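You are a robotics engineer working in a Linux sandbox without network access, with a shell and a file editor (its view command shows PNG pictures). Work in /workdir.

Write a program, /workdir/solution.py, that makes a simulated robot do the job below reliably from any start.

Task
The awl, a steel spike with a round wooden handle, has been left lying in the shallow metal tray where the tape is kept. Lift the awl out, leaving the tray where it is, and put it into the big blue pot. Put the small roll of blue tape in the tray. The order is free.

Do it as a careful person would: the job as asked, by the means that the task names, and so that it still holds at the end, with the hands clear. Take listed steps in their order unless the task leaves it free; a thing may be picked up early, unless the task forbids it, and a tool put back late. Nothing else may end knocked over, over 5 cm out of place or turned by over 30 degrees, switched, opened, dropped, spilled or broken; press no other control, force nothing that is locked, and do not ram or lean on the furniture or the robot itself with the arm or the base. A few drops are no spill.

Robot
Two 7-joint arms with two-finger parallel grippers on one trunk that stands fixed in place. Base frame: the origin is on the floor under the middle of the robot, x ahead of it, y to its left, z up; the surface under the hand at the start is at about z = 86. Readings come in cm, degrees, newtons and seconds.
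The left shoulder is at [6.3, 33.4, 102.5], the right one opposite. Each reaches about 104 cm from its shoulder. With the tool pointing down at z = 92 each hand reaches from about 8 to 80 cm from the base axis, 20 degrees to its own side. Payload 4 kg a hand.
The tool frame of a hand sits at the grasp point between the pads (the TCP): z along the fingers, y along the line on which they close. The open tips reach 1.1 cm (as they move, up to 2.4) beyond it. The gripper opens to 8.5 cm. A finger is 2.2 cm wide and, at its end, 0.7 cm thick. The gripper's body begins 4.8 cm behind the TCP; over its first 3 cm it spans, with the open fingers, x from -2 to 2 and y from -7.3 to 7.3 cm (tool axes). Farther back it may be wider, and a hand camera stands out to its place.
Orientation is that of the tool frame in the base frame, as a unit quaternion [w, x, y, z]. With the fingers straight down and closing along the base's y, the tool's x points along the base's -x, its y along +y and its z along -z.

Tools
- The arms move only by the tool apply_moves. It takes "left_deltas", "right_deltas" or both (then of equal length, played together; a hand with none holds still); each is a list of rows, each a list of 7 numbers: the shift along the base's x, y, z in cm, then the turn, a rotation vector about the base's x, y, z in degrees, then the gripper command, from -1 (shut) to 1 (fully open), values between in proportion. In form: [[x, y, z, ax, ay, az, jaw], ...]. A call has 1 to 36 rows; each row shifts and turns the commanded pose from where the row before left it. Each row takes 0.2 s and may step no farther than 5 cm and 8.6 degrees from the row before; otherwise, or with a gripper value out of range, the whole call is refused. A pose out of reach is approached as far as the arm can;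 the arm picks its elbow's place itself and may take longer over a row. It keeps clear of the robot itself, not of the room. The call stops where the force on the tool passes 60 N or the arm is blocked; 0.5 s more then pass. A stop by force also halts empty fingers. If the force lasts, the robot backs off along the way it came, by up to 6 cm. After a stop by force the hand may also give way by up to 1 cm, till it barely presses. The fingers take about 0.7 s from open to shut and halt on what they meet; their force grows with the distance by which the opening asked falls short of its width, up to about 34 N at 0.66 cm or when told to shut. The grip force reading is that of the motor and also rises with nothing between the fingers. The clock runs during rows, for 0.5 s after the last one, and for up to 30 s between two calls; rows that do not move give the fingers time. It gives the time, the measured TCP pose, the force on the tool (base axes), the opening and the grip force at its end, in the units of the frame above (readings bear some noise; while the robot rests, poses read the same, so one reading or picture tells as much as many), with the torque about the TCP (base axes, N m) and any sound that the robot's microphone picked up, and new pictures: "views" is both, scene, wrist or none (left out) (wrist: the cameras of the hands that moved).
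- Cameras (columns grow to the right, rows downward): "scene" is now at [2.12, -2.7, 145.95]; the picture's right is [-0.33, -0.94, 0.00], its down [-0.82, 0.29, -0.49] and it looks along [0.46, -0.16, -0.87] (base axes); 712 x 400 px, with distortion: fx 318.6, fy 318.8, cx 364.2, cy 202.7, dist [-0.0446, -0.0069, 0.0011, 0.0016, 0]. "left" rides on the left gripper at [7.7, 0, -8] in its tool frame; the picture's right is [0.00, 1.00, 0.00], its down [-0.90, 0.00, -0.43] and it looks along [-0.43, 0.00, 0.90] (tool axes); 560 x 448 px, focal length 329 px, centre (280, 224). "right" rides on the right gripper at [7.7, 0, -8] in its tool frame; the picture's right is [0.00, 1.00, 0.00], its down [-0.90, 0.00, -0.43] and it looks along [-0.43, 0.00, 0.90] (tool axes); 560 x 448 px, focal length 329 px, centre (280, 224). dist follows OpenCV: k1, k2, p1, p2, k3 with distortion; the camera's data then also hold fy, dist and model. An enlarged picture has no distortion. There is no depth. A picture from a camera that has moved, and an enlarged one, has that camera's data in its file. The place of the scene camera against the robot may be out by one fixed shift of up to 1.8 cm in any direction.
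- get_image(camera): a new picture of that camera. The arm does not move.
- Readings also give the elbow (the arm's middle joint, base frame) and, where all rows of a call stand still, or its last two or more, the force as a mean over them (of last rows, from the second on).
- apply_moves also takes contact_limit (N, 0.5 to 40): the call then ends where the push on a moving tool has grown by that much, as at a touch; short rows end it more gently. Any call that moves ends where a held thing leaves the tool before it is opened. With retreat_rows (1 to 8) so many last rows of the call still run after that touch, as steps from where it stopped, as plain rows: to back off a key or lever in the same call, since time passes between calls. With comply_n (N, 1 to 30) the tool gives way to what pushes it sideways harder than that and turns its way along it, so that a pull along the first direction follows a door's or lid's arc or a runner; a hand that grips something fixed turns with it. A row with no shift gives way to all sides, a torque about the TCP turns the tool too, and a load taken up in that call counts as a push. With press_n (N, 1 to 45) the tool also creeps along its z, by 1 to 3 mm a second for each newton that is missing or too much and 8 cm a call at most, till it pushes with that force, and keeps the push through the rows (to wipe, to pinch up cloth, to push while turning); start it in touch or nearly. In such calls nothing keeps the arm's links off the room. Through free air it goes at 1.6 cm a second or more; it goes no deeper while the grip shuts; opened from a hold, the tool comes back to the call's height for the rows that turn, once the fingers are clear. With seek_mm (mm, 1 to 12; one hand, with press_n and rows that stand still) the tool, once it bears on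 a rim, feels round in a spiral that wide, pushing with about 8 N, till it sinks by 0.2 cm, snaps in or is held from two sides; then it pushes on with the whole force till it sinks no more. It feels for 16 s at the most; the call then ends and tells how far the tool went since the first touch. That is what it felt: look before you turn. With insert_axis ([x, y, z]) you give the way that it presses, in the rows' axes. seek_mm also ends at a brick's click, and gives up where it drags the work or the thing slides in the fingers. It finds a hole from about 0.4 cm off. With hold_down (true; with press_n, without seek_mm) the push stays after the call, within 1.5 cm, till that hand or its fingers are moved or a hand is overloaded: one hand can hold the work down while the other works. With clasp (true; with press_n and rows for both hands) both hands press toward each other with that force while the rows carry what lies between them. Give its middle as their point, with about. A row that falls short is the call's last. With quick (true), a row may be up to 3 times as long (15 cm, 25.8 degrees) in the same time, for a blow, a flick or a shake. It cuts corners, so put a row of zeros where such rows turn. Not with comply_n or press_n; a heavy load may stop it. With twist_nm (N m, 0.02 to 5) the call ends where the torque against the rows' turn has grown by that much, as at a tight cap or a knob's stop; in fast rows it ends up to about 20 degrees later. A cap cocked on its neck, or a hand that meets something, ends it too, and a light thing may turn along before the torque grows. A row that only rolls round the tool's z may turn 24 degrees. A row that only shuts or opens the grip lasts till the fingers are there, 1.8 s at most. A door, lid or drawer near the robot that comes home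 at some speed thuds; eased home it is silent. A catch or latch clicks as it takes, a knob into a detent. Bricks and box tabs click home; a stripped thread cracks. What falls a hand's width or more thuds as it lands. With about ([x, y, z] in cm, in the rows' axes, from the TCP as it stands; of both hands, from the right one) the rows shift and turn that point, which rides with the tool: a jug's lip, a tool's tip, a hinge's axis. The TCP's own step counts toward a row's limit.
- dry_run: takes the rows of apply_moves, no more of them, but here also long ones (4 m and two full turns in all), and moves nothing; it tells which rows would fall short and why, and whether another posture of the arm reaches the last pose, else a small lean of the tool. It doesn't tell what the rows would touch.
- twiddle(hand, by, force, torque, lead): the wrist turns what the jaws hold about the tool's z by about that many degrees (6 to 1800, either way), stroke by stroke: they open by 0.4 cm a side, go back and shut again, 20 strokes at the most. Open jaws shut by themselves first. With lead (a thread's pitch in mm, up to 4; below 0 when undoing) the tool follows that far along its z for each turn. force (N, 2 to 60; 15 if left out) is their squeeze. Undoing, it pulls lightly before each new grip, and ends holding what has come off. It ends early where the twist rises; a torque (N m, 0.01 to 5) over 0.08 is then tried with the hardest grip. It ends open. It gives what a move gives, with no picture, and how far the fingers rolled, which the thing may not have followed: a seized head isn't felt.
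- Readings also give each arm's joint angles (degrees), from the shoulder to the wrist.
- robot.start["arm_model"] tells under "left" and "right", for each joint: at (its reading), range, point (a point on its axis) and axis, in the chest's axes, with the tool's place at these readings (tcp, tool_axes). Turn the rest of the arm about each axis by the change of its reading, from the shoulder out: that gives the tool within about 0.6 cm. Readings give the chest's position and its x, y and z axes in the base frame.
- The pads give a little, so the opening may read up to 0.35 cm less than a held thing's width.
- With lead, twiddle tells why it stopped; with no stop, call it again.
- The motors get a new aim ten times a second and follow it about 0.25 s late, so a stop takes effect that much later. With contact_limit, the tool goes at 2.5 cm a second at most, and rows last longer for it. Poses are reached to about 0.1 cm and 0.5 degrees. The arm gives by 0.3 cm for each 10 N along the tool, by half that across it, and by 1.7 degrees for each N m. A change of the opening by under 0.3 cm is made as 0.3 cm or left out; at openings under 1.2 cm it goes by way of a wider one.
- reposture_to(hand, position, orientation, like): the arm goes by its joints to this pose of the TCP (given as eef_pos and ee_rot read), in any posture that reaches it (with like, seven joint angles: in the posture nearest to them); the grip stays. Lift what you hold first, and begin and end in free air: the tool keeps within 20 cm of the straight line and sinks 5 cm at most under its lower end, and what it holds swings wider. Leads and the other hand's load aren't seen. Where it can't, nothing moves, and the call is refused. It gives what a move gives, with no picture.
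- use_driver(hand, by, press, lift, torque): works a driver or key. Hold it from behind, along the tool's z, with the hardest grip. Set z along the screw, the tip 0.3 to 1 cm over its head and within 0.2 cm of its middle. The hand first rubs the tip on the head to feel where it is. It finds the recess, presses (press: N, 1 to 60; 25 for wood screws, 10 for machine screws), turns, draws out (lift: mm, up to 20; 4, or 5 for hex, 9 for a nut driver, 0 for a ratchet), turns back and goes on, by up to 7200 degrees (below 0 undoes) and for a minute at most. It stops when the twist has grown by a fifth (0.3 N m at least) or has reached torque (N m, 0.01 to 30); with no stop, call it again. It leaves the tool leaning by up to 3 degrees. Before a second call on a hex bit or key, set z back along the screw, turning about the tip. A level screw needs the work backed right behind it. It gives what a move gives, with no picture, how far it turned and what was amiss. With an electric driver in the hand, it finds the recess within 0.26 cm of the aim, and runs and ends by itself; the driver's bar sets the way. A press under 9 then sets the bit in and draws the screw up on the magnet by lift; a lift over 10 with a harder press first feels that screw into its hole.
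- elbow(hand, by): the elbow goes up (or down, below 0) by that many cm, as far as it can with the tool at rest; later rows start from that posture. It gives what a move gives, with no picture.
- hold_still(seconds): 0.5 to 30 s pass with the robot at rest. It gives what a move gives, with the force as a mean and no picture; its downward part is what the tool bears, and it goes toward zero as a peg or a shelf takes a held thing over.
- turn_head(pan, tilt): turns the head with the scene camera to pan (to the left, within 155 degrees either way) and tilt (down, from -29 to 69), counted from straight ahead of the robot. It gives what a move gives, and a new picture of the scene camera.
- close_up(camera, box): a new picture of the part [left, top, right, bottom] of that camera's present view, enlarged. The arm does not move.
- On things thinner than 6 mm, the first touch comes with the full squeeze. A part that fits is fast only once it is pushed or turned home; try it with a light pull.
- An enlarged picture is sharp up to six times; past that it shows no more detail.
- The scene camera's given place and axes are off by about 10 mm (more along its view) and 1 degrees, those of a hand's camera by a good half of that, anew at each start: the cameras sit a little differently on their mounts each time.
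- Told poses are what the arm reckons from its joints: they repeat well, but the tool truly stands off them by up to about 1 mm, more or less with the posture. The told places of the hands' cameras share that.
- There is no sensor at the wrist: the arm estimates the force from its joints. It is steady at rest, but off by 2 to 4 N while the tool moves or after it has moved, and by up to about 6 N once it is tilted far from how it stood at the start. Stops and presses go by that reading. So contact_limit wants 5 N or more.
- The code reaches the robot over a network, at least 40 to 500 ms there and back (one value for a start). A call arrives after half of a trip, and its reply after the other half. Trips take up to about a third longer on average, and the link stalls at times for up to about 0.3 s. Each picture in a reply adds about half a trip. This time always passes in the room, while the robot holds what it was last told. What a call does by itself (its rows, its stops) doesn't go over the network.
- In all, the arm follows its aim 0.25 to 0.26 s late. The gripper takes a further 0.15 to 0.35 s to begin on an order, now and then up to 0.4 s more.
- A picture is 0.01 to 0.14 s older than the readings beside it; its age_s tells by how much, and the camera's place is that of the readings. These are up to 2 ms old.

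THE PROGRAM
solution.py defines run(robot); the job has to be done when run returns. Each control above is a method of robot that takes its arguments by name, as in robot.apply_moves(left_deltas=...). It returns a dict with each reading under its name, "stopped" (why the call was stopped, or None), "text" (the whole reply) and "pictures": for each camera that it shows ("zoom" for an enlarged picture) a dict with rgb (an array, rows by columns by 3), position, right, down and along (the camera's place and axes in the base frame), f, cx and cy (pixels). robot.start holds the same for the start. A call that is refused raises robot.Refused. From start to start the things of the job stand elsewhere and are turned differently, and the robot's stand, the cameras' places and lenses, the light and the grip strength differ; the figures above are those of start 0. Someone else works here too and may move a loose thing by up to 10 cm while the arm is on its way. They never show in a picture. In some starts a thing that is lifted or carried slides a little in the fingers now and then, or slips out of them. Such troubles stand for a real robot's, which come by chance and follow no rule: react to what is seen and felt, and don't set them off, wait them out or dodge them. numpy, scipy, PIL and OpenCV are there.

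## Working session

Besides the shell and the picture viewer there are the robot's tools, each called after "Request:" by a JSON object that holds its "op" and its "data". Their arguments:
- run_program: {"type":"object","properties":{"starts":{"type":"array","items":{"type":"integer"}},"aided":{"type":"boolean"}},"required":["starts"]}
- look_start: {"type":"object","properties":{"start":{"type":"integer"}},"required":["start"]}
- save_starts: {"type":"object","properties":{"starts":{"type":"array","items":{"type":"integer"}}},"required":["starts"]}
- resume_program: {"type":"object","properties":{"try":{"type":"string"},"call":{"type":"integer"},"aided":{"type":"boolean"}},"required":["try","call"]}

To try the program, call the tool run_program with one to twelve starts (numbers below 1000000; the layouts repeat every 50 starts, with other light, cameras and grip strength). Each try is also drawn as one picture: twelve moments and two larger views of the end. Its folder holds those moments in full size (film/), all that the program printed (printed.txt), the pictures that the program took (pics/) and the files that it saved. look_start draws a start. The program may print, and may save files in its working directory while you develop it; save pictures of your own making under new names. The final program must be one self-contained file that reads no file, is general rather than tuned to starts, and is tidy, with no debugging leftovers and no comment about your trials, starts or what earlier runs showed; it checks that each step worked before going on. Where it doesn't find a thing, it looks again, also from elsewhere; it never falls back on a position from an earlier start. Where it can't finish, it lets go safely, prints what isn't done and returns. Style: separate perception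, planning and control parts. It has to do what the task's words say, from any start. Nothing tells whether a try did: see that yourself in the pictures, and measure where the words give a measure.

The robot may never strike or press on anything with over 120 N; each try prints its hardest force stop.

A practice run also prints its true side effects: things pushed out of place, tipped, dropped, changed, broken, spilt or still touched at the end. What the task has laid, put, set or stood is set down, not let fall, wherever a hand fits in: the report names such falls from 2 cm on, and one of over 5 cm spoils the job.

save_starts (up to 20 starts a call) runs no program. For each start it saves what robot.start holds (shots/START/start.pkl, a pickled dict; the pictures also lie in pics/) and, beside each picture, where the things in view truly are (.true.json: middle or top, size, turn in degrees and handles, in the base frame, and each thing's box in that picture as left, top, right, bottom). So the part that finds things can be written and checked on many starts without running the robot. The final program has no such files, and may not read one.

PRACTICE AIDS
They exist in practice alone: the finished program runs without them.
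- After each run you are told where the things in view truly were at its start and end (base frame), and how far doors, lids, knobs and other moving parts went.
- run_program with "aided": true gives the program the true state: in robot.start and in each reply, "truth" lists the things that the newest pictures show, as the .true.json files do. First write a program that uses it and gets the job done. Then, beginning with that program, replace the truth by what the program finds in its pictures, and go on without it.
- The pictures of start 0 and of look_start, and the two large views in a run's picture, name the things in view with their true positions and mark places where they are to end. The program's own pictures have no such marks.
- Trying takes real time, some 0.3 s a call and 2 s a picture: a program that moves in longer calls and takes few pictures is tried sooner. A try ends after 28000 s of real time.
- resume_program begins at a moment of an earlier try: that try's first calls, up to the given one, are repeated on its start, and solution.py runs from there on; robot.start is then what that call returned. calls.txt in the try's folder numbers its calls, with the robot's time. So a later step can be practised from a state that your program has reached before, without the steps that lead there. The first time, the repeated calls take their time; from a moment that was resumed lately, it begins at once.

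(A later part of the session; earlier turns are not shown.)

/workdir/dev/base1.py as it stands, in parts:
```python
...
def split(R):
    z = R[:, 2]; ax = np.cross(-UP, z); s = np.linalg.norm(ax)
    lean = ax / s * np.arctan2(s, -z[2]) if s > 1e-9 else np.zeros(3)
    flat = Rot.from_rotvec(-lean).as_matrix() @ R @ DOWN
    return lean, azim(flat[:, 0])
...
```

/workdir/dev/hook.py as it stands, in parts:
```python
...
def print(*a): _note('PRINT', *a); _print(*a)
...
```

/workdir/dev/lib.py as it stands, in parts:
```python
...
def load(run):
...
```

Request:
{"op": "run_program", "data": {"starts": [60,61,62,63,64,65,66,67,68,69], "aided": true}}

```text
start 60: the program ran to its end; ended at 126 s after 87 calls; force stops 0; side effects: none; picture: runs/013_start60/film.png
truly, at the start (base frame, cm): awl middle [39.6, 2.0, 88.1], turned -91.0 degrees; slop pot middle [37.4, -18.4, 91.0], turned -131.0 degrees; insulating tape middle [49.9, 18.1, 86.9], turned -11.0 degrees; scrap tray top [39.0, 5.0, 86.4], turned -90.0 degrees; scrap tray middle [39.0, 5.0, 87.1], turned -90.0 degrees; wire brush middle [54.6, -2.0, 87.8], turned -87.0 degrees; mixing cup middle [62.0, -36.0, 89.0], turned -90.0 degrees; sponge middle [70.0, 19.0, 87.6]; blue mop brush middle [71.4, 1.0, 86.8], turned -86.0 degrees; sand pot middle [66.5, 42.5, 89.0], turned -90.0 degrees; middle bench drawer middle [45.1, -1.0, 73.9], slid to 0.0 (shut 0.0, open 33.0); stirring stick middle [59.0, -46.0, 86.1], turned -15.0 degrees
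truly, at the end (base frame, cm): awl middle [37.4, -18.3, 91.2], turned -91.0 degrees; slop pot middle [37.4, -18.4, 91.0], turned -131.0 degrees; insulating tape middle [39.1, 5.0, 87.3], turned -12.0 degrees; scrap tray top [39.0, 5.0, 86.4], turned -90.0 degrees; foam offcut middle [51.0, 61.0, 86.5], turned -90.0 degrees; foam offcut middle [55.0, 56.9, 86.5], turned -90.0 degrees; stirring stick middle [59.0, -46.0, 86.1], turned -15.0 degrees; mixing cup middle [62.0, -36.0, 89.0], turned -90.0 degrees; water jug middle [62.0, -62.0, 93.2], turned 10.0 degrees; foam offcut middle [55.0, 65.0, 86.5], turned -90.0 degrees; left bench drawer middle [45.1, 47.7, 73.9], slid to 0.0 (shut 0.0, open 33.0); right bench drawer middle [45.1, -49.7, 73.9], slid to 0.0 (shut 0.0, open 33.0); sand pot middle [66.5, 42.5, 89.0], turned -90.0 degrees
truly, parts that move: middle bench drawer slides from 0 (shut) to 330 (open) mm: 0 at the start, 0 to 0 on the way, 0 at the end; left bench drawer slides from 0 (shut) to 330 (open) mm: 0 at the start, 0 to 0 on the way, 0 at the end; right bench drawer slides from 0 (shut) to 330 (open) mm: 0 at the start, 0 to 0 on the way, 0 at the end
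Done: the awl is in the pot and the tape lies in the tray.

start 61: the program ran to its end; ended at 106 s after 78 calls; force stops 0; side effects: none; picture: runs/013_start61/film.png
truly, at the start (base frame, cm): awl middle [34.6, -3.0, 88.1], turned -91.0 degrees; slop pot middle [34.1, -46.5, 91.0], turned 34.0 degrees; insulating tape middle [38.6, 29.1, 86.9], turned -12.0 degrees; scrap tray top [34.0, 0.0, 86.4], turned -90.0 degrees; scrap tray middle [34.0, 0.0, 87.1], turned -90.0 degrees; wire brush middle [49.6, -7.0, 87.8], turned -87.0 degrees; mixing cup middle [57.0, -41.0, 89.0], turned -90.0 degrees; sponge middle [65.0, 14.0, 87.6]; blue mop brush middle [66.4, -4.0, 86.8], turned -86.0 degrees; middle bench drawer middle [40.1, -6.0, 73.9], slid to 0.0 (shut 0.0, open 33.0); stirring stick middle [54.0, -51.0, 86.1], turned -15.0 degrees
truly, at the end (base frame, cm): awl middle [34.1, -46.4, 91.1], turned -121.0 degrees; slop pot middle [34.1, -46.5, 91.0], turned 34.0 degrees; insulating tape middle [34.0, 0.0, 87.3], turned -28.0 degrees; scrap tray top [34.0, 0.0, 86.4], turned -90.0 degrees; foam offcut middle [46.0, 56.0, 86.5], turned -90.0 degrees; foam offcut middle [50.0, 51.9, 86.5], turned -90.0 degrees; mixing cup middle [57.0, -41.0, 89.0], turned -90.0 degrees; stirring stick middle [54.0, -51.0, 86.1], turned -15.0 degrees; foam offcut middle [50.0, 60.0, 86.5], turned -90.0 degrees; water jug middle [57.0, -67.0, 93.2], turned 10.0 degrees; sand pot middle [61.5, 37.5, 89.0], turned -90.0 degrees; left bench drawer middle [40.1, 42.7, 73.9], slid to 0.0 (shut 0.0, open 33.0); right bench drawer middle [40.1, -54.7, 73.9], slid to 0.0 (shut 0.0, open 33.0)
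truly, parts that move: middle bench drawer slides from 0 (shut) to 330 (open) mm: 0 at the start, 0 to 0 on the way, 0 at the end; left bench drawer slides from 0 (shut) to 330 (open) mm: 0 at the start, 0 to 0 on the way, 0 at the end; right bench drawer slides from 0 (shut) to 330 (open) mm: 0 at the start, 0 to 0 on the way, 0 at the end
Done: the awl is in the pot and the tape lies in the tray.

start 62: the program ran to its end; ended at 100 s after 78 calls; force stops 0; side effects: none; picture: runs/013_start62/film.png
truly, at the start (base frame, cm): awl middle [39.6, 2.0, 88.1], turned -91.0 degrees; slop pot middle [48.2, -27.0, 91.0], turned -128.0 degrees; insulating tape middle [28.4, 19.0, 86.9], turned -160.0 degrees; scrap tray top [39.0, 5.0, 86.4], turned -90.0 degrees; scrap tray middle [39.0, 5.0, 87.1], turned -90.0 degrees; wire brush middle [54.6, -2.0, 87.8], turned -87.0 degrees; middle bench drawer middle [45.1, -1.0, 73.9], slid to 0.0 (shut 0.0, open 33.0); sponge middle [70.0, 19.0, 87.6]
truly, at the end (base frame, cm): awl middle [48.2, -27.0, 91.2], turned -89.0 degrees; slop pot middle [48.2, -27.1, 91.0], turned -128.0 degrees; insulating tape middle [39.0, 5.0, 87.3], turned -144.0 degrees; scrap tray top [39.0, 5.0, 86.4], turned -90.0 degrees; foam offcut middle [51.0, 61.0, 86.5], turned -90.0 degrees; foam offcut middle [55.0, 56.9, 86.5], turned -90.0 degrees; stirring stick middle [59.0, -46.0, 86.1], turned -15.0 degrees; mixing cup middle [62.0, -36.0, 89.0], turned -90.0 degrees; water jug middle [62.0, -62.0, 93.2], turned 10.0 degrees; foam offcut middle [55.0, 65.0, 86.5], turned -90.0 degrees; left bench drawer middle [45.1, 47.7, 73.9], slid to 0.0 (shut 0.0, open 33.0); right bench drawer middle [45.1,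 -49.7, 73.9], slid to 0.0 (shut 0.0, open 33.0); sand pot middle [66.5, 42.5, 89.0], turned -90.0 degrees
truly, parts that move: middle bench drawer slides from 0 (shut) to 330 (open) mm: 0 at the start, 0 to 0 on the way, 0 at the end; left bench drawer slides from 0 (shut) to 330 (open) mm: 0 at the start, 0 to 0 on the way, 0 at the end; right bench drawer slides from 0 (shut) to 330 (open) mm: 0 at the start, 0 to 0 on the way, 0 at the end
Done: the awl is in the pot and the tape lies in the tray.

start 63: the program ran to its end; ended at 152 s after 101 calls; force stops 0; side effects: none; picture: runs/013_start63/film.png
truly, at the start (base frame, cm): awl middle [39.6, 2.0, 88.1], turned -91.0 degrees; slop pot middle [34.0, -36.0, 91.0], turned -71.0 degrees; insulating tape middle [37.9, 21.1, 86.9], turned 150.0 degrees; scrap tray top [39.0, 5.0, 86.4], turned -90.0 degrees; scrap tray middle [39.0, 5.0, 87.1], turned -90.0 degrees; wire brush middle [54.6, -2.0, 87.8], turned -87.0 degrees; blue mop brush middle [71.4, 1.0, 86.8], turned -86.0 degrees; sponge middle [70.0, 19.0, 87.6]; middle bench drawer middle [45.1, -1.0, 73.9], slid to 0.0 (shut 0.0, open 33.0)
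truly, at the end (base frame, cm): awl middle [34.0, -35.9, 91.2], turned -94.0 degrees; slop pot middle [33.9, -36.0, 91.0], turned -71.0 degrees; insulating tape middle [39.0, 5.0, 87.3], turned 141.0 degrees; scrap tray top [39.0, 5.0, 86.4], turned -90.0 degrees; foam offcut middle [51.0, 61.0, 86.5], turned -90.0 degrees; foam offcut middle [55.0, 56.9, 86.5], turned -90.0 degrees; stirring stick middle [59.0, -46.0, 86.1], turned -15.0 degrees; mixing cup middle [62.0, -36.0, 89.0], turned -90.0 degrees; water jug middle [62.0, -62.0, 93.2], turned 10.0 degrees; foam offcut middle [55.0, 65.0, 86.5], turned -90.0 degrees; left bench drawer middle [45.1, 47.7, 73.9], slid to 0.0 (shut 0.0, open 33.0); right bench drawer middle [45.1, -49.7, 73.9], slid to 0.0 (shut 0.0, open 33.0); sand pot middle [66.5, 42.5, 89.0], turned -90.0 degrees
truly, parts that move: middle bench drawer slides from 0 (shut) to 330 (open) mm: 0 at the start, 0 to 0 on the way, 0 at the end; left bench drawer slides from 0 (shut) to 330 (open) mm: 0 at the start, 0 to 0 on the way, 0 at the end; right bench drawer slides from 0 (shut) to 330 (open) mm: 0 at the start, 0 to 0 on the way, 0 at the end
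Trying again: the tape slipped out of the fingers.
Trying again: the left hand did not get where it was sent.
Done: the awl is in the pot and the tape lies in the tray.

start 64: the program ran to its end; ended at 119 s after 99 calls; force stops 0; side effects: none; picture: runs/013_start64/film.png
truly, at the start (base frame, cm): awl middle [44.6, 2.0, 88.1], turned -91.0 degrees; slop pot middle [53.7, -35.2, 91.0], turned -76.0 degrees; insulating tape middle [36.7, 19.3, 86.9], turned 125.0 degrees; scrap tray top [44.0, 5.0, 86.4], turned -90.0 degrees; scrap tray middle [44.0, 5.0, 87.1], turned -90.0 degrees; mixing cup middle [67.0, -36.0, 89.0], turned -90.0 degrees; wire brush middle [59.6, -2.0, 87.8], turned -87.0 degrees; stirring stick middle [64.0, -46.0, 86.1], turned -15.0 degrees; water jug middle [67.0, -62.0, 93.2], turned 10.0 degrees; middle bench drawer middle [50.1, -1.0, 73.9], slid to 0.0 (shut 0.0, open 33.0)
truly, at the end (base frame, cm): awl middle [53.7, -35.1, 91.2], turned -89.0 degrees; slop pot middle [53.7, -35.2, 91.0], turned -76.0 degrees; insulating tape middle [43.9, 4.9, 87.3], turned 136.0 degrees; scrap tray top [44.0, 5.0, 86.4], turned -90.0 degrees; foam offcut middle [56.0, 61.0, 86.5], turned -90.0 degrees; foam offcut middle [60.0, 56.9, 86.5], turned -90.0 degrees
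truly, parts that move: middle bench drawer slides from 0 (shut) to 330 (open) mm: 0 at the start, 0 to 0 on the way, 0 at the end; left bench drawer slides from 0 (shut) to 330 (open) mm: 0 at the start, 0 to 0 on the way, 0 at the end; right bench drawer slides from 0 (shut) to 330 (open) mm: 0 at the start, 0 to 0 on the way, 0 at the end
Trying again: the awl slipped out of the fingers.
Done: the awl is in the pot and the tape lies in the tray.

start 65: the program ran to its end; ended at 123 s after 89 calls; force stops 0; side effects: none; picture: runs/013_start65/film.png
truly, at the start (base frame, cm): awl middle [39.6, 7.0, 88.1], turned -91.0 degrees; slop pot middle [30.5, -35.0, 91.0], turned -172.0 degrees; insulating tape middle [50.5, 22.1, 86.9], turned -106.0 degrees; scrap tray top [39.0, 10.0, 86.4], turned -90.0 degrees; scrap tray middle [39.0, 10.0, 87.1], turned -90.0 degrees; wire brush middle [54.6, 3.0, 87.8], turned -87.0 degrees; middle bench drawer middle [45.1, 4.0, 73.9], slid to 0.0 (shut 0.0, open 33.0)
truly, at the end (base frame, cm): awl middle [30.7, -34.9, 91.2], turned -92.0 degrees; slop pot middle [30.5, -35.0, 91.0], turned -172.0 degrees; insulating tape middle [39.0, 9.9, 87.3], turned -75.0 degrees; scrap tray top [39.0, 10.0, 86.4], turned -90.0 degrees; water jug middle [62.0, -57.0, 93.2], turned 10.0 degrees; stirring stick middle [59.0, -41.0, 86.1], turned -15.0 degrees; foam offcut middle [51.0, 66.0, 86.5], turned -90.0 degrees; foam offcut middle [55.0, 61.9, 86.5], turned -90.0 degrees; right bench drawer middle [45.1, -44.7, 73.9], slid to 0.0 (shut 0.0, open 33.0); mixing cup middle [62.0, -31.0, 89.0], turned -90.0 degrees; left bench drawer middle [45.1, 52.7, 73.9], slid to 0.0 (shut 0.0, open 33.0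); scrap tray middle [39.0, 10.0, 87.1], turned -90.0 degrees; sand pot middle [66.5, 47.5, 89.0], turned -90.0 degrees
truly, parts that move: middle bench drawer slides from 0 (shut) to 330 (open) mm: 0 at the start, 0 to 0 on the way, 0 at the end; left bench drawer slides from 0 (shut) to 330 (open) mm: 0 at the start, 0 to 0 on the way, 0 at the end; right bench drawer slides from 0 (shut) to 330 (open) mm: 0 at the start, 0 to 0 on the way, 0 at the end
Done: the awl is in the pot and the tape lies in the tray.

start 66: the program ran to its end; ended at 99 s after 78 calls; force stops 0; side effects: none; picture: runs/013_start66/film.png
truly, at the start (base frame, cm): awl middle [44.6, 2.0, 88.1], turned -91.0 degrees; slop pot middle [51.8, -35.0, 91.0], turned 129.0 degrees; insulating tape middle [58.3, 34.1, 86.9], turned -95.0 degrees; scrap tray top [44.0, 5.0, 86.4], turned -90.0 degrees; scrap tray middle [44.0, 5.0, 87.1], turned -90.0 degrees; wire brush middle [59.6, -2.0, 87.8], turned -87.0 degrees
truly, at the end (base frame, cm): awl middle [51.8, -35.0, 91.3], turned -90.0 degrees; slop pot middle [51.8, -35.1, 91.0], turned 129.0 degrees; insulating tape middle [43.8, 4.9, 87.3], turned -109.0 degrees; scrap tray top [44.0, 5.0, 86.4], turned -90.0 degrees; foam offcut middle [56.0, 61.0, 86.5], turned -90.0 degrees; foam offcut middle [60.0, 56.9, 86.5], turned -90.0 degrees; stirring stick middle [64.0, -46.0, 86.1], turned -15.0 degrees; left bench drawer middle [50.1, 47.7, 73.9], slid to 0.0 (shut 0.0, open 33.0)
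truly, parts that move: left bench drawer slides from 0 (shut) to 330 (open) mm: 0 at the start, 0 to 0 on the way, 0 at the end; right bench drawer slides from 0 (shut) to 330 (open) mm: 0 at the start, 0 to 0 on the way, 0 at the end; middle bench drawer slides from 0 (shut) to 330 (open) mm: 0 at the start, 0 to 0 on the way, 0 at the end
Done: the awl is in the pot and the tape lies in the tray.

start 67: the program ran to its end; ended at 147 s after 93 calls; force stops 0; side effects: none; picture: runs/013_start67/film.png
truly, at the start (base frame, cm): awl middle [34.6, 2.0, 88.1], turned -91.0 degrees; slop pot middle [32.8, -35.5, 91.0], turned -89.0 degrees; insulating tape middle [26.4, 36.0, 86.9], turned 64.0 degrees; scrap tray top [34.0, 5.0, 86.4], turned -90.0 degrees; scrap tray middle [34.0, 5.0, 87.1], turned -90.0 degrees; wire brush middle [49.6, -2.0, 87.8], turned -87.0 degrees; mixing cup middle [57.0, -36.0, 89.0], turned -90.0 degrees; sponge middle [65.0, 19.0, 87.6]; stirring stick middle [54.0, -46.0, 86.1], turned -15.0 degrees; blue mop brush middle [66.4, 1.0, 86.8], turned -86.0 degrees; middle bench drawer middle [40.1, -1.0, 73.9], slid to 0.0 (shut 0.0, open 33.0)
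truly, at the end (base frame, cm): awl middle [32.7, -35.3, 91.2], turned -90.0 degrees; slop pot middle [32.8, -35.4, 91.0], turned -90.0 degrees; insulating tape middle [33.9, 4.9, 87.3], turned 18.0 degrees; scrap tray top [34.0, 5.0, 86.4], turned -90.0 degrees; foam offcut middle [46.0, 61.0, 86.5], turned -90.0 degrees; foam offcut middle [50.0, 56.9, 86.5], turned -90.0 degrees; stirring stick middle [54.0, -46.0, 86.1], turned -15.0 degrees; mixing cup middle [57.0, -36.0, 89.0], turned -90.0 degrees; water jug middle [57.0, -62.0, 93.2], turned 10.0 degrees; foam offcut middle [50.0, 65.0, 86.5], turned -90.0 degrees; sand pot middle [61.5, 42.5, 89.0], turned -90.0 degrees; left bench drawer middle [40.1, 47.7, 73.9], slid to 0.0 (shut 0.0, open 33.0); right bench drawer middle [40.1, -49.7, 73.9], slid to 0.0 (shut 0.0, open 33.0)
truly, parts that move: middle bench drawer slides from 0 (shut) to 330 (open) mm: 0 at the start, 0 to 0 on the way, 0 at the end; left bench drawer slides from 0 (shut) to 330 (open) mm: 0 at the start, 0 to 0 on the way, 0 at the end; right bench drawer slides from 0 (shut) to 330 (open) mm: 0 at the start, 0 to 0 on the way, 0 at the end
Done: the awl is in the pot and the tape lies in the tray.

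start 68: the program ran to its end; ended at 157 s after 114 calls; force stops 0; side effects: none; picture: runs/013_start68/film.png
truly, at the start (base frame, cm): awl middle [34.6, 7.0, 88.1], turned -91.0 degrees; slop pot middle [36.0, -9.3, 91.0], turned -90.0 degrees; insulating tape middle [26.4, 40.2, 86.9], turned 55.0 degrees; scrap tray top [34.0, 10.0, 86.4], turned -90.0 degrees; wire brush middle [49.6, 3.0, 87.8], turned -87.0 degrees; scrap tray middle [34.0, 10.0, 87.1], turned -90.0 degrees; mixing cup middle [57.0, -31.0, 89.0], turned -90.0 degrees; blue mop brush middle [66.4, 6.0, 86.8], turned -86.0 degrees; middle bench drawer middle [40.1, 4.0, 73.9], slid to 0.0 (shut 0.0, open 33.0)
truly, at the end (base frame, cm): awl middle [35.9, -9.3, 91.2], turned -73.0 degrees; slop pot middle [36.0, -9.4, 91.0], turned -90.0 degrees; insulating tape middle [33.9, 10.1, 87.3], turned 135.0 degrees; scrap tray top [34.0, 10.0, 86.4], turned -90.0 degrees; water jug middle [57.0, -57.0, 93.2], turned 10.0 degrees; stirring stick middle [54.0, -41.0, 86.1], turned -15.0 degrees; foam offcut middle [50.0, 61.9, 86.5], turned -90.0 degrees; foam offcut middle [46.0, 66.0, 86.5], turned -90.0 degrees; mixing cup middle [57.0, -31.0, 89.0], turned -90.0 degrees; sand pot middle [61.5, 47.5, 89.0], turned -90.0 degrees; right bench drawer middle [40.1, -44.7, 73.9], slid to 0.0 (shut 0.0, open 33.0); left bench drawer middle [40.1, 52.7, 73.9], slid to 0.0 (shut 0.0, open 33.0); foam offcut middle [50.0, 70.0, 86.5], turned -90.0 degrees; scrap tray middle [34.0, 10.0, 87.1], turned -90.0 degrees
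truly, parts that move: middle bench drawer slides from 0 (shut) to 330 (open) mm: 0 at the start, 0 to 0 on the way, 0 at the end; left bench drawer slides from 0 (shut) to 330 (open) mm: 0 at the start, 0 to 0 on the way, 0 at the end; right bench drawer slides from 0 (shut) to 330 (open) mm: 0 at the start, 0 to 0 on the way, 0 at the end
Trying again: the tape slipped out of the fingers.
Trying again: the tape slipped out of the fingers.
Done: the awl is in the pot and the tape lies in the tray.

start 69: the program ran to its end; ended at 121 s after 78 calls; force stops 0; side effects: none; picture: runs/013_start69/film.png
truly, at the start (base frame, cm): awl middle [39.6, 2.0, 88.1], turned -91.0 degrees; slop pot middle [32.6, -17.2, 91.0], turned -55.0 degrees; insulating tape middle [33.3, 22.1, 86.9], turned 87.0 degrees; scrap tray top [39.0, 5.0, 86.4], turned -90.0 degrees; scrap tray middle [39.0, 5.0, 87.1], turned -90.0 degrees; wire brush middle [54.6, -2.0, 87.8], turned -87.0 degrees; sponge middle [70.0, 19.0, 87.6]; sand pot middle [66.5, 42.5, 89.0], turned -90.0 degrees; middle bench drawer middle [45.1, -1.0, 73.9], slid to 0.0 (shut 0.0, open 33.0); mixing cup middle [62.0, -36.0, 89.0], turned -90.0 degrees
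truly, at the end (base frame, cm): awl middle [32.7, -17.3, 91.2], turned -80.0 degrees; slop pot middle [32.6, -17.4, 91.0], turned -54.0 degrees; insulating tape middle [38.9, 5.0, 87.3], turned 72.0 degrees; scrap tray top [39.0, 5.0, 86.4], turned -90.0 degrees; foam offcut middle [51.0, 61.0, 86.5], turned -90.0 degrees; foam offcut middle [55.0, 56.9, 86.5], turned -90.0 degrees; stirring stick middle [59.0, -46.0, 86.1], turned -15.0 degrees; mixing cup middle [62.0, -36.0, 89.0], turned -90.0 degrees; water jug middle [62.0, -62.0, 93.2], turned 10.0 degrees; foam offcut middle [55.0, 65.0, 86.5], turned -90.0 degrees; left bench drawer middle [45.1, 47.7, 73.9], slid to 0.0 (shut 0.0, open 33.0); right bench drawer middle [45.1, -49.7, 73.9], slid to 0.0 (shut 0.0, open 33.0); sand pot middle [66.5, 42.5, 89.0], turned -90.0 degrees
truly, parts that move: middle bench drawer slides from 0 (shut) to 330 (open) mm: 0 at the start, 0 to 0 on the way, 0 at the end; left bench drawer slides from 0 (shut) to 330 (open) mm: 0 at the start, 0 to 0 on the way, 0 at the end; right bench drawer slides from 0 (shut) to 330 (open) mm: 0 at the start, 0 to 0 on the way, 0 at the end
Done: the awl is in the pot and the tape lies in the tray.
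```

```bash
cd /workdir && python3 dev/sum.py 013
```

```text
013_start60 87 z85.98 pot0.88 tray0.79 tape0.92 awl0.92 | 79:STOP(lower) stopped in row 12 (left hand): the force on the to
013_start61 78 z86.05 pot0.98 tray0.81 tape0.94 awl0.95 | 
013_start62 78 z86.03 pot0.98 tray0.82 tape0.88 awl0.92 | 
013_start63 101 z86.02 pot0.93 tray0.78 tape0.98 awl0.95 | 36:slid awl [0.27, -0.02, -0.31] [0.0, 31.0, 1.0]; 69:STOP(take) stopped in row 4 (left hand): the held thing left ; 69:Trying again: the tape slipped out of the fingers.; 70:STOP(rise) stopped in row 1 (left hand): the held thing left ; 70:Trying again: the left hand did not get where it was sent.
013_start64 99 z85.99 pot0.92 tray0.8 tape0.98 awl0.87 | 33:STOP(set_down) stopped in row 13 (right hand): the held thing lef; 33:Trying again: the awl slipped out of the fingers.; 91:STOP(lower) stopped in row 12 (left hand): the force on the to
013_start65 89 z86.05 pot0.84 tray0.7 tape0.86 awl0.94 | 81:STOP(lower) stopped in row 12 (left hand): the force on the to
013_start66 78 z85.86 pot0.9 tray0.78 tape0.9 awl0.97 | 70:STOP(lower) stopped in row 11 (left hand): the force on the to
013_start67 93 z85.97 pot0.97 tray0.81 tape0.88 awl0.85 | 36:slid awl [0.14, -0.08, -0.32] [0.0, 26.0, 1.0]
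013_start68 114 z86.00 pot0.95 tray0.68 tape0.93 awl0.93 | 67:STOP(set_down) stopped in row 10 (left hand): the held thing left; 67:Trying again: the tape slipped out of the fingers.; 83:STOP(take) stopped in row 4 (left hand): the held thing left ; 83:Trying again: the tape slipped out of the fingers.; 106:STOP(lower) stopped in row 11 (left hand): the force on the to
013_start69 78 z86.03 pot0.83 tray0.82 tape0.85 awl0.95 | 70:STOP(lower) stopped in row 12 (left hand): the force on the to
```

```bash
cd /workdir && python3 dev/show.py 013_start63 44 101 | cut -c1-260
```

```text
45 look scene [awl [34.0, -34.6, 96.0] -91.0 52] [pot [34.0, -36.0, 91.0] -71.0 0] [tape [37.9, 21.1, 86.9] 150.0 0] [tray [39.0, 5.0, 87.1] -90.0 0]
46 look right
47 look scene
       in hand awl ([33.98, -34.64, 95.95], 'shift', [0.05, -0.04, 0.0], 'turn', [-0.0, -1.0, -1.0], 's0.95 v1.00')
       find pot 2 ([34.01, -35.97, 86.02], 'x', [1.0, 0.0, 0.0], 's0.95 v0.66') 0.0s
48 apply_mov set_down>lower>feel_towards t78.4 r [ 34.  -33.4  97.2] w2.57 F[-2 -1  2] q[-19   5  -1 119 -18  63 117] 
49 apply_mov set_down>release>set_opening t80.2 r [ 34.  -33.3  97.2] w3.59 F[-2 -1  2] q[-19   5  -1 119 -18  63 117] 
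50 apply_mov set_down>move t81.6 r [ 34.  -34.2 100.2] w3.59 F[-2  0  0] q[-20   3   0 115 -17  69 116] 
51 apply_mov look_down_at>bring_up>travel>rise>move t83.4 r [ 34.  -34.2 103. ] w3.59 F[-2  0  0] q[-12  -2  -8 112   0  70  93] 
53 apply_mov look_down_at>bring_up>travel>move t86.1 r [ 33.9 -36.  109. ] w8.46 F[-2 -2 -2] q[-14  -4  -7 102  -1  82  51] 
54 look right [awl [34.0, -35.9, 91.2] -94.0 46] [pot [33.9, -36.0, 91.0] -71.0 0]
       find pot 1 ([34.0, -35.98, 86.02], 'x', [1.0, 0.0, 0.0], 's0.93 v1.00') 0.0s
56 apply_mov survey>park>travel>move t89.0 r [ 30.1 -44.  114. ] w8.46 F[-1  0  1] q[-20  -7   4  96   0  91  74] 
57 look scene
       find pot 1 ([33.97, -35.94, 86.02], 'x', [1.0, 0.0, 0.0], 's0.94 v1.00') 0.0s
       find tray 1 ([39.05, 4.97, 86.02], 'x', [0.01, 1.0, 0.0], 's0.83 v1.00') 0.0s
       find tape 1 ([37.97, 21.05, 87.07], 'x', [0.01, 0.0, 1.0], 's1.00 v1.00') 0.0s
59 apply_mov take>hover>bring_up>travel>move t93.2 l [ 38.   21.1 103. ] w8.50 F[-2  2 -1] q[ 16   6  -4 103   0  71  10] 
60 look scene
61 look left
       find tape 2 ([37.97, 21.09, 87.03], 'x', [0.03, -0.0, 1.0], 's0.99 v1.00') 0.1s
       find tray 2 ([38.98, 5.0, 86.02], 'x', [-0.0, 1.0, 0.0], 's0.83 v1.00') 0.0s
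63 apply_mov take>hover>move t97.3 l [38.  21.  91.5] w8.50 F[0 2 2] q[ 19  14  -2 117   1  48   9] 
64 look scene
65 look left
       find tape 2 ([37.94, 21.11, 86.96], 'x', [-0.0, 0.0, 1.0], 's1.00 v1.00') 0.1s
66 apply_mov take>grip>move t99.4 l [37.9 21.1 90.9] w8.50 F[-1  2  1] q[ 19  15  -2 118   1  47   9] 
67 apply_mov take>grip>feel_towards t101.8 l [37.9 21.1 88. ] w8.50 F[-1  2  2] q[ 19  18  -2 120   1  42   9] 
68 apply_mov take>grip>set_opening t103.8 l [37.9 21.1 88. ] w6.20 F[-1  2  2] q[ 19  18  -2 120   1  42   9] 
69 apply_mov take>move t105.9 l [37.9 21.1 92.8] w2.42 F[-2  1  1] q[ 19  13  -2 115   1  52   9] stopped in row 4 (left hand): the held thing left the tool; the commanded pose is now the measured one
       PRINT Trying again: the tape slipped out of the fingers.
70 apply_mov park>travel>rise>move t106.7 l [37.9 21.1 93.1] w0.00 F[-2  2  1] q[ 19  13  -2 115   1  52   9] stopped in row 1 (left hand): the held thing left the tool; the commanded pose is now the measured one
       PRINT Trying again: the left hand did not get where it was sent.
71 apply_mov park>travel>rise>move t109.4 l [ 37.9  21.1 102.9] w0.00 F[-1  1  0] q[ 18   6  -2 103   0  71   9] 
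73 apply_mov park>travel>move t112.7 l [ 30.  44. 114.] w8.50 F[-2  1  0] q[ 0 -8 21 96  3 92 71] 
74 look scene [tape [37.8, 21.2, 86.9] 141.0 0]
       find pot 1 ([33.97, -35.94, 86.02], 'x', [1.0, 0.0, 0.0], 's0.94 v1.00') 0.0s
       find tray 1 ([39.05, 4.98, 86.02], 'x', [0.01, 1.0, 0.0], 's0.83 v1.00') 0.0s
       find tape 1 ([37.83, 21.16, 87.06], 'x', [0.02, 0.0, 1.0], 's1.00 v1.00') 0.0s
76 apply_mov take>hover>bring_up>travel>move t116.9 l [ 37.8  21.3 103.1] w8.50 F[-2  2  1] q[ 17   6  -4 104   1  71   9] 
77 look scene
78 look left
       find tape 2 ([37.83, 21.22, 87.01], 'x', [0.03, -0.0, 1.0], 's0.99 v1.00') 0.1s
       find tray 2 ([39.0, 5.02, 86.02], 'x', [-0.0, 1.0, 0.0], 's0.82 v1.00') 0.0s
80 apply_mov take>hover>move t121.8 l [37.9 21.1 91.5] w8.50 F[-2  1  0] q[ 18  15  -2 117   0  49 -21] 
81 look scene
82 look left
       find tape 2 ([37.79, 21.21, 86.94], 'x', [-0.0, 0.0, 1.0], 's0.99 v1.00') 0.1s
83 apply_mov take>grip>move t123.8 l [37.8 21.2 90.9] w8.50 F[-1  0  0] q[ 18  15  -2 118   0  48 -21] 
84 apply_mov take>grip>feel_towards t126.2 l [37.8 21.3 87.9] w8.50 F[-2  2  1] q[ 19  18  -2 121   1  41 -21] 
85 apply_mov take>grip>set_opening t128.2 l [37.8 21.3 88. ] w6.12 F[-2  2  1] q[ 19  18  -2 121   1  41 -21] 
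86 apply_mov take>move t130.0 l [37.8 21.2 92.8] w6.12 F[-2  1  0] q[ 18  13  -2 116   1  51 -21] 
88 apply_mov set_down>move t133.1 l [39.1  5.  92.6] w6.12 F[-2  2  0] q[ 36  24  -6 100   3  56 -43] 
89 look scene [tape [39.0, 5.1, 91.6] 141.0 0]
90 look left
91 look scene
       in hand tape ([39.05, 5.1, 91.65], 'shift', [-0.0, -0.07, -0.03], 'turn', [0.0, -0.0, 0.0], 's1.00 v0.81')
       find tray 2 ([38.95, 5.01, 86.02], 'x', [0.01, 1.0, 0.0], 's0.79 v0.49') 0.0s
92 apply_mov set_down>lower>move t135.6 l [39.   4.9 92.7] w6.12 F[-1  3  0] q[ 36  24  -6  99   3  57 -43] 
93 apply_mov set_down>lower>feel_towards t138.8 l [39.   4.9 88.4] w6.12 F[-1  1  4] q[ 36  28  -5 103   3  49 -44] 
94 apply_mov set_down>release>set_opening t140.6 l [39.   5.  88.2] w7.14 F[-1  1  2] q[ 36  28  -5 103   4  49 -43] 
95 apply_mov set_down>move t141.8 l [38.9  5.  91.2] w7.14 F[0 1 1] q[ 36  25  -6 101   3  54 -43] 
96 apply_mov look_down_at>bring_up>travel>rise>move t144.2 l [ 38.9   5.  103. ] w7.14 F[-1  2  0] q[ 36  18  -6  88   2  74 -42] 
98 apply_mov look_down_at>bring_up>travel>move t148.3 l [ 39.1   5.  109. ] w8.50 F[-3  2  2] q[ 25  18 -23  78   7  85  43] 
99 look left [tape [39.0, 5.0, 87.3] 141.0 0]
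       find tray 1 ([39.02, 4.99, 86.02], 'x', [-0.0, 1.0, 0.0], 's0.92 v1.00') 0.0s
       find tape 1 ([39.0, 4.95, 87.4], 'x', [0.04, -0.03, 1.0], 's0.98 v1.00') 0.0s
101 apply_mov park>travel>move t152.2 l [ 30.1  44.1 114.1] w8.50 F[-3  0  1] q[-12  -7  12  96   1  91  73] 
       PRINT Done: the awl is in the pot and the tape lies in the tray.
```

```bash
cd /workdir && for s in 50 51 52 53 54 55 56 57 58 59; do echo "== $s"; grep inject runs/012_start$s/printed.txt | tail -1; python3 dev/show.py 012_start$s 0 400 | grep -A40 "PRINT Trying again: the tape was let go" | grep -o "\[tape \[[^]]*\][^]]*\]\|\[tray \[[^]]*\][^]]*\]" | head -3; done; python3 - <<'E'
import pickle,glob
for run in sorted(glob.glob('/workdir/runs/01[0-3]*')):
    try: D=pickle.load(open(run+'/log.pkl','rb'))
    except: continue
    print([t for n,t in D['notes'] if t.startswith('cal')][0],end='; ')
E
```

```text
== 50
inject tape 8 of 11 [37.3 15.2 92.7]
[tape [39.4, 13.4, 88.3] 8.0 20]
[tray [39.0, 10.1, 87.1] -90.0 0]
[tape [39.1, 10.0, 91.6] -8.0 6]
== 51
inject tape 4 of 9 [36.5 13.8 92.6]
[tape [36.5, 15.0, 86.9] -112.0 0]
[tape [39.0, 5.0, 91.5] -18.0 0]
[tape [39.0, 5.0, 87.3] -17.0 0]
== 52
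inject tape 7 of 9 [39.  13.  92.7]
[tape [38.7, 12.6, 88.2] -142.0 17]
[tape [38.8, 10.0, 91.3] 24.0 2]
[tray [39.0, 10.1, 87.1] -90.0 0]
== 53
inject tape 14 of 18 [47.2 17.  92.7]
[tape [51.3, 22.5, 86.9] 15.0 0]
[tape [53.9, 32.2, 86.9] 11.0 0]
[tape [44.1, 10.0, 91.6] 56.0 0]
== 54
inject tape 12 of 13 [43.   6.3 92.7]
[tape [44.7, 6.2, 87.3] 44.0 0]
[tray [44.1, 5.0, 87.1] -90.0 0]
== 55
inject tape 6 of 14 [40.1  8.7 92.7]
[tape [40.4, 10.0, 88.1] -154.0 23]
[tray [39.2, 1.0, 87.1] -84.0 0]
[tape [39.3, 1.0, 91.8] -41.0 2]
== 56
inject tape 12 of 21 [42.7 18.2 92.7]
[tape [42.5, 18.5, 86.9] 92.0 0]
[tape [44.1, 5.0, 91.6] 92.0 0]
[tape [44.0, 5.0, 87.3] 92.0 0]
== 57
inject tape 16 of 20 [44.1 11.9 92.8]
[tape [42.3, 25.9, 86.9] 179.0 180]
[tray [43.8, 2.0, 87.1] -100.0 0]
[tape [43.9, 2.0, 91.6] -116.0 180]
== 58
inject tape 6 of 14 [32.2 14.  92.7]
[tape [32.5, 13.5, 86.9] -108.0 0]
[tape [34.0, 0.0, 91.6] -107.0 1]
[tape [33.9, 0.0, 87.3] -107.0 0]
== 59
inject tape 13 of 17 [32.7  7.1 92.6]
[tape [34.0, 0.0, 91.7] -25.0 180]
[tape [34.0, 0.0, 91.8] -25.0 180]
[tape [34.1, 0.0, 87.3] -25.0 180]
cal 86.06 [1022, 915, 1073]; cal 86.07 [1069, 943, 1114]; cal 86.01 [1494, 1361, 1345]; cal 86.03 [1293, 1010, 1330]; cal 85.94 [1201, 1083, 1210]; cal 85.94 [1287, 1109, 1264]; cal 86.0 [963, 1251, 1204]; cal 85.99 [1077, 1041, 1169]; cal 85.99 [1062, 1055, 1148]; cal 85.99 [1375, 1311, 1236]; cal 86.05 [920, 1267, 1212]; cal 86.02 [1045, 782, 1001]; cal 86.03 [1049, 787, 1060]; cal 86.0 [1109, 1240, 1253]; cal 86.04 [1288, 1164, 1211]; cal 86.03 [1200, 1392, 1250]; cal 86.01 [1093, 924, 1033]; cal 86.07 [1152, 1132, 1156]; cal 86.01 [1474, 1123, 1299]; cal 85.93 [1134, 895, 1121]; cal 86.04 [919, 869, 1013]; cal 85.96 [1011, 921, 1050]; cal 86.03 [1025, 940, 1050]; cal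 86.01 [1279, 1600, 1481]; cal 86.01 [1135, 717, 1075]; cal 85.98 [943, 717, 939]; cal 86.05 [1127, 1418, 1334]; cal 86.03 [1209, 1367, 1279]; cal 86.02 [883, 1198, 1099]; cal 85.99 [1002, 1133, 1186]; cal 86.05 [1287, 1436, 1331]; cal 85.86 [1090, 1111, 1183]; cal 85.97 [1168, 1000, 1134]; cal 86.0 [1213, 1016, 1278]; cal 86.03 [1068, 911, 1061]; 
```

```bash
cd /workdir && python3 - <<'E'
import pickle,glob,numpy as np
rows=[];sl=[]
for run in sorted(glob.glob('/workdir/runs/01[0-3]*'))+sorted(glob.glob('/workdir/runs/009*')):
    try: D=pickle.load(open(run+'/log.pkl','rb'))
    except: continue
    N=D['notes']
    for k,(n,t) in enumerate(N):
        if t.startswith('in hand tape'):
            t2=N[k+1][1]
            rows.append(t2.split("'s")[1][:10] if 'None' not in t2 else 'None')
            if 'None' not in t:
                sh=eval(t.split("'shift', ")[1].split(']')[0]+']'); tu=eval(t.split("'turn', ")[1].split(']')[0]+']')
                sl.append((run[-7:],sh,tu))
print(sorted(rows,key=lambda r:r[-4:]))
for s in sl:
    if max(map(abs,s[1]))>0.2 or max(map(abs,s[2]))>2: print(s)
E
```

```text
['0.81 v0.48', '0.80 v0.48', '0.82 v0.48', '0.73 v0.49', '0.82 v0.49', '0.82 v0.49', '0.84 v0.49', '0.78 v0.49', '0.84 v0.49', '0.84 v0.49', '0.83 v0.49', '0.77 v0.49', '0.82 v0.49', '0.82 v0.49', '0.79 v0.49', '0.84 v0.49', '0.77 v0.49', '0.80 v0.49', '0.79 v0.50', '0.78 v0.50', '0.84 v0.50', '0.75 v0.50', '0.84 v0.50', '0.80 v0.50', '0.82 v0.50', '0.80 v0.50', '0.68 v0.50', '0.82 v0.50', '0.85 v0.50', '0.80 v0.50', '0.78 v0.51', '0.78 v0.51', '0.85 v0.51', '0.85 v0.51', '0.80 v0.51', '0.73 v0.51', '0.74 v0.51', '0.79 v0.51', '0.84 v0.51', '0.84 v0.51', '0.81 v0.51', '0.84 v0.52', '0.84 v0.52', '0.80 v0.53', '0.86 v0.54']
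('start20', [0.03, -0.01, -0.31], [-0.0, -0.0, 0.0])
('start27', [0.13, -0.02, -1.62], [0.0, -1.0, -0.0])
('start28', [0.14, 0.13, -0.53], [0.0, -1.0, 0.0])
('start50', [0.02, -0.01, -0.15], [-5.0, 1.0, -0.0])
('start51', [0.11, 0.02, -0.26], [0.0, -1.0, -0.0])
('start52', [0.1, 0.02, -0.38], [0.0, -2.0, 0.0])
('start15', [-0.07, -0.06, -0.22], [-0.0, -0.0, 0.0])
```

```bash
cd /workdir && cat dev/lib.py; python3 dev/show.py 012_start52 60 130 | cut -c1-230 | grep -A32 "tape was let go"
```

```text
import pickle,glob,numpy as np,cv2,time,sys
for _f in sorted(glob.glob('/workdir/src/[a-e]_*.py')): exec(compile(open(_f).read(),_f,'exec'))
def tool_of(r,side):
    w,x,y,z=r[side+'_ee_rot']; return Pose(np.array(r[side+'_eef_pos'],float),Rotation.from_quat([x,y,z,w]).as_matrix())
def mkview(r,c,cams,z=86.0):
    parts=lambda s,n:list(tool_of(r,s).apply(hand_parts(r[s+'_gripper_width'])[:n]))
    return View(r['pictures'][c],cams[c],z,parts('left',10)+parts('right',10) if c=='scene' else parts(c,6))
def truth(r): return {t['name']:t for t in r.get('truth',[]) if 'centre' in t}
def draw(view,items,zoom=1):
    im=np.clip(view.rgb*(0.6+0.4*view.clear[...,None]),0,255).astype('u1')[...,::-1].copy()
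    if zoom!=1: im=cv2.resize(im,None,fx=zoom,fy=zoom)
    for pose,pts in items:
        P,_=outline(view,pose,pts)
        for u in view.project(pose.apply(P)): cv2.circle(im,tuple(np.round((u+.5)*zoom-.5).astype(int)),1,(0,255,0),-1)
        if pts is HANDLE_POINTS:
            for u in view.project(pose.apply(SPIKE_AXIS[::3])): cv2.circle(im,tuple(np.round((u+.5)*zoom-.5).astype(int)),1,(0,0,255),-1)
    return im
def tile(ims,nc,out='/workdir/dev/t.png'):
    h=max(i.shape[0] for i in ims); w=max(i.shape[1] for i in ims); M=np.zeros((h*((len(ims)+nc-1)//nc),w*nc,3),'u1')
    for k,i in enumerate(ims): M[k//nc*h:k//nc*h+i.shape[0],k%nc*w:k%nc*w+i.shape[1]]=i
    cv2.imwrite(out,M)
def cm(a,lo,hi): return cv2.applyColorMap(np.clip((a-lo)/(hi-lo)*255,0,255).astype('u1'),cv2.COLORMAP_TURBO)
def show_edges(v,pose,contours_of,size=400,span=9,maps=()):
    c=v.project(pose.apply([3,0,0]) if contours_of is awl_contours else pose.p); k=size/(2*span*v.scale_at(pose.p)); k=max(k,1.6)
    M=np.array([[k,0,size/2-k*c[0]],[0,k,size/2-k*c[1]]]); out=[]
    for base in [np.clip(v.rgb*(0.7+0.3*v.clear[...,None])*1.3,0,255).astype('u1')[...,::-1].copy()]+list(maps):
        im=cv2.warpAffine(base,M,(size,size))
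        for con in contours_of(v,pose):
            e=find_edges(v,pose,con,0); u=v.project(pose.apply(con.points)); m=((u-e.pixels)*con.normals).sum(1)
            for p,f,s,mm in zip(u,e.found,e.seen,m):
                col=(128,128,128) if not s else (0,0,255) if not f else (0,255,0) if abs(mm)<1.2+0.06*v.scale_at(pose.p) else (0,255,255)
                cv2.circle(im,tuple(np.round(M@[*p,1]).astype(int)),1,col,-1)
        out.append(im)
    return out
def load(run):
    D=pickle.load(open(f'/workdir/runs/{run}/log.pkl','rb'))
    cams={}
    for c,(m,col) in D['cams'].items():
        cams[c]=Camera(1.0); cams[c].mount=m; cams[c].bench_colour=col
    D['cams']=cams
    def view(i):
        e=D['log'][i-1]; r=dict(e['readings']); r['pictures']=e['reply']['pictures']; c=list(r['pictures'])[0]
        if c=='zoom': c=e['args']['camera']; r['pictures']={c:r['pictures']['zoom']}
        return mkview(r,c,cams,D['z'])
    D['view']=view; D['truth']=lambda i: truth(D['log'][i-1]['reply']); D['tool']=lambda i,s: tool_of(D['log'][i-1]['readings'],s)
    return D
def raw(D,i):
    return np.ascontiguousarray(list(D['log'][i-1]['reply']['pictures'].values())[0]['rgb'][...,::-1])
       PRINT Trying again: the tape was let go.
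91 apply_mov park>travel>rise>move>_dropping t126.1 l [ 39.   13.1 103. ] w0.00 F[ 1 -1 -1] q[ 33  12   3  96  -1  72 -22] 
93 apply_mov park>travel>move>_dropping t129.6 l [ 30.1  43.9 114. ] w8.51 F[-1  0 -1] q[ 13 -10  31  97   5  91  67] 
94 look scene [tape [38.7, 12.6, 88.2] -142.0 17]
       find pot 1 ([42.13, -23.36, 86.07], 'x', [1.0, 0.0, 0.0], 's0.96 v1.00') 0.0s
       find tray 1 ([38.99, 9.97, 86.07], 'x', [0.0, 1.0, 0.0], 's0.91 v1.00') 0.0s
       find tape 1 ([39.41, 12.74, 87.21], 'x', [-0.04, -0.08, 1.0], 's0.80 v1.00') 0.0s
96 apply_mov look_down_at>bring_up>travel>move>_dropping t132.8 l [ 39.4  12.8 108.9] w8.51 F[0 2 0] q[34 11  4 86 -1 83 51] 
97 look left
       find tray 1 ([38.97, 9.97, 86.07], 'x', [0.0, 1.0, 0.0], 's0.90 v1.00') 0.0s
       find tape 1 ([38.74, 12.37, 88.48], 'x', [0.03, -0.12, 0.99], 's0.86 v1.00') 0.0s
       PRINT Trying again: there is no room to take the tape.
99 apply_mov park>travel>move>_dropping t136.0 l [ 29.9  44.1 114.2] w8.51 F[ 1 -1 -1] q[ 12 -10  31  96   4  91  68] 
100 look scene
       find pot 1 ([42.13, -23.36, 86.07], 'x', [1.0, 0.0, 0.0], 's0.95 v1.00') 0.0s
       find tray 1 ([38.99, 9.94, 86.07], 'x', [-0.0, 1.0, 0.0], 's0.93 v1.00') 0.0s
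       find tape 1 ([38.56, 12.49, 88.59], 'x', [-0.0, -0.19, 0.98], 's0.86 v1.00') 0.1s
102 apply_mov look_down_at>bring_up>travel>move>_dropping t139.9 l [ 38.7  12.5 109.1] w8.51 F[ 0  1 -1] q[34 10  2 87  0 83 50] 
103 look left
       find tray 1 ([38.95, 9.99, 86.07], 'x', [0.0, 1.0, 0.0], 's0.91 v1.00') 0.0s
       find tape 1 ([38.74, 12.34, 88.85], 'x', [-0.0, -0.18, 0.98], 's0.99 v1.00') 0.0s
105 apply_mov take>hover>bring_up>travel>move>_dropping t143.9 l [ 38.6  12.  103.1] w8.51 F[0 1 2] q[ 30  12  -3  95   0  72 104] 
106 look scene
107 look left
       find tape 2 ([38.59, 12.48, 88.66], 'x', [0.02, -0.29, 0.96], 's0.90 v1.00') 0.1s
       find tray 2 ([38.95, 10.01, 86.07], 'x', [0.0, 1.0, 0.0], 's0.92 v1.00') 0.0s
109 apply_mov take>hover>move>_dropping t147.5 l [38.5 12.2 92.9] w8.51 F[-1  2  0] q[ 37  26  -7  98  15  69 115] 
110 look scene
111 look left
       find tape 2 ([38.69, 12.56, 88.32], 'x', [-0.0, -0.31, 0.95], 's0.93 v1.00') 0.1s
112 apply_mov take>grip>move>_dropping t149.1 l [38.8 12.3 92.5] w8.51 F[-2 -1  1] q[ 38  27  -5  98  14  68 116] 
113 apply_mov take>grip>feel_towards>_dropping t151.4 l [38.8 12.3 89.5] w8.51 F[-1  1  0] q[ 38  30  -4 100  15  64 114] 
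114 apply_mov take>grip>set_opening>_dropping t153.8 l [38.8 12.3 89.5] w6.16 F[0 1 0] q[ 38  30  -4 100  15  64 114] 
```

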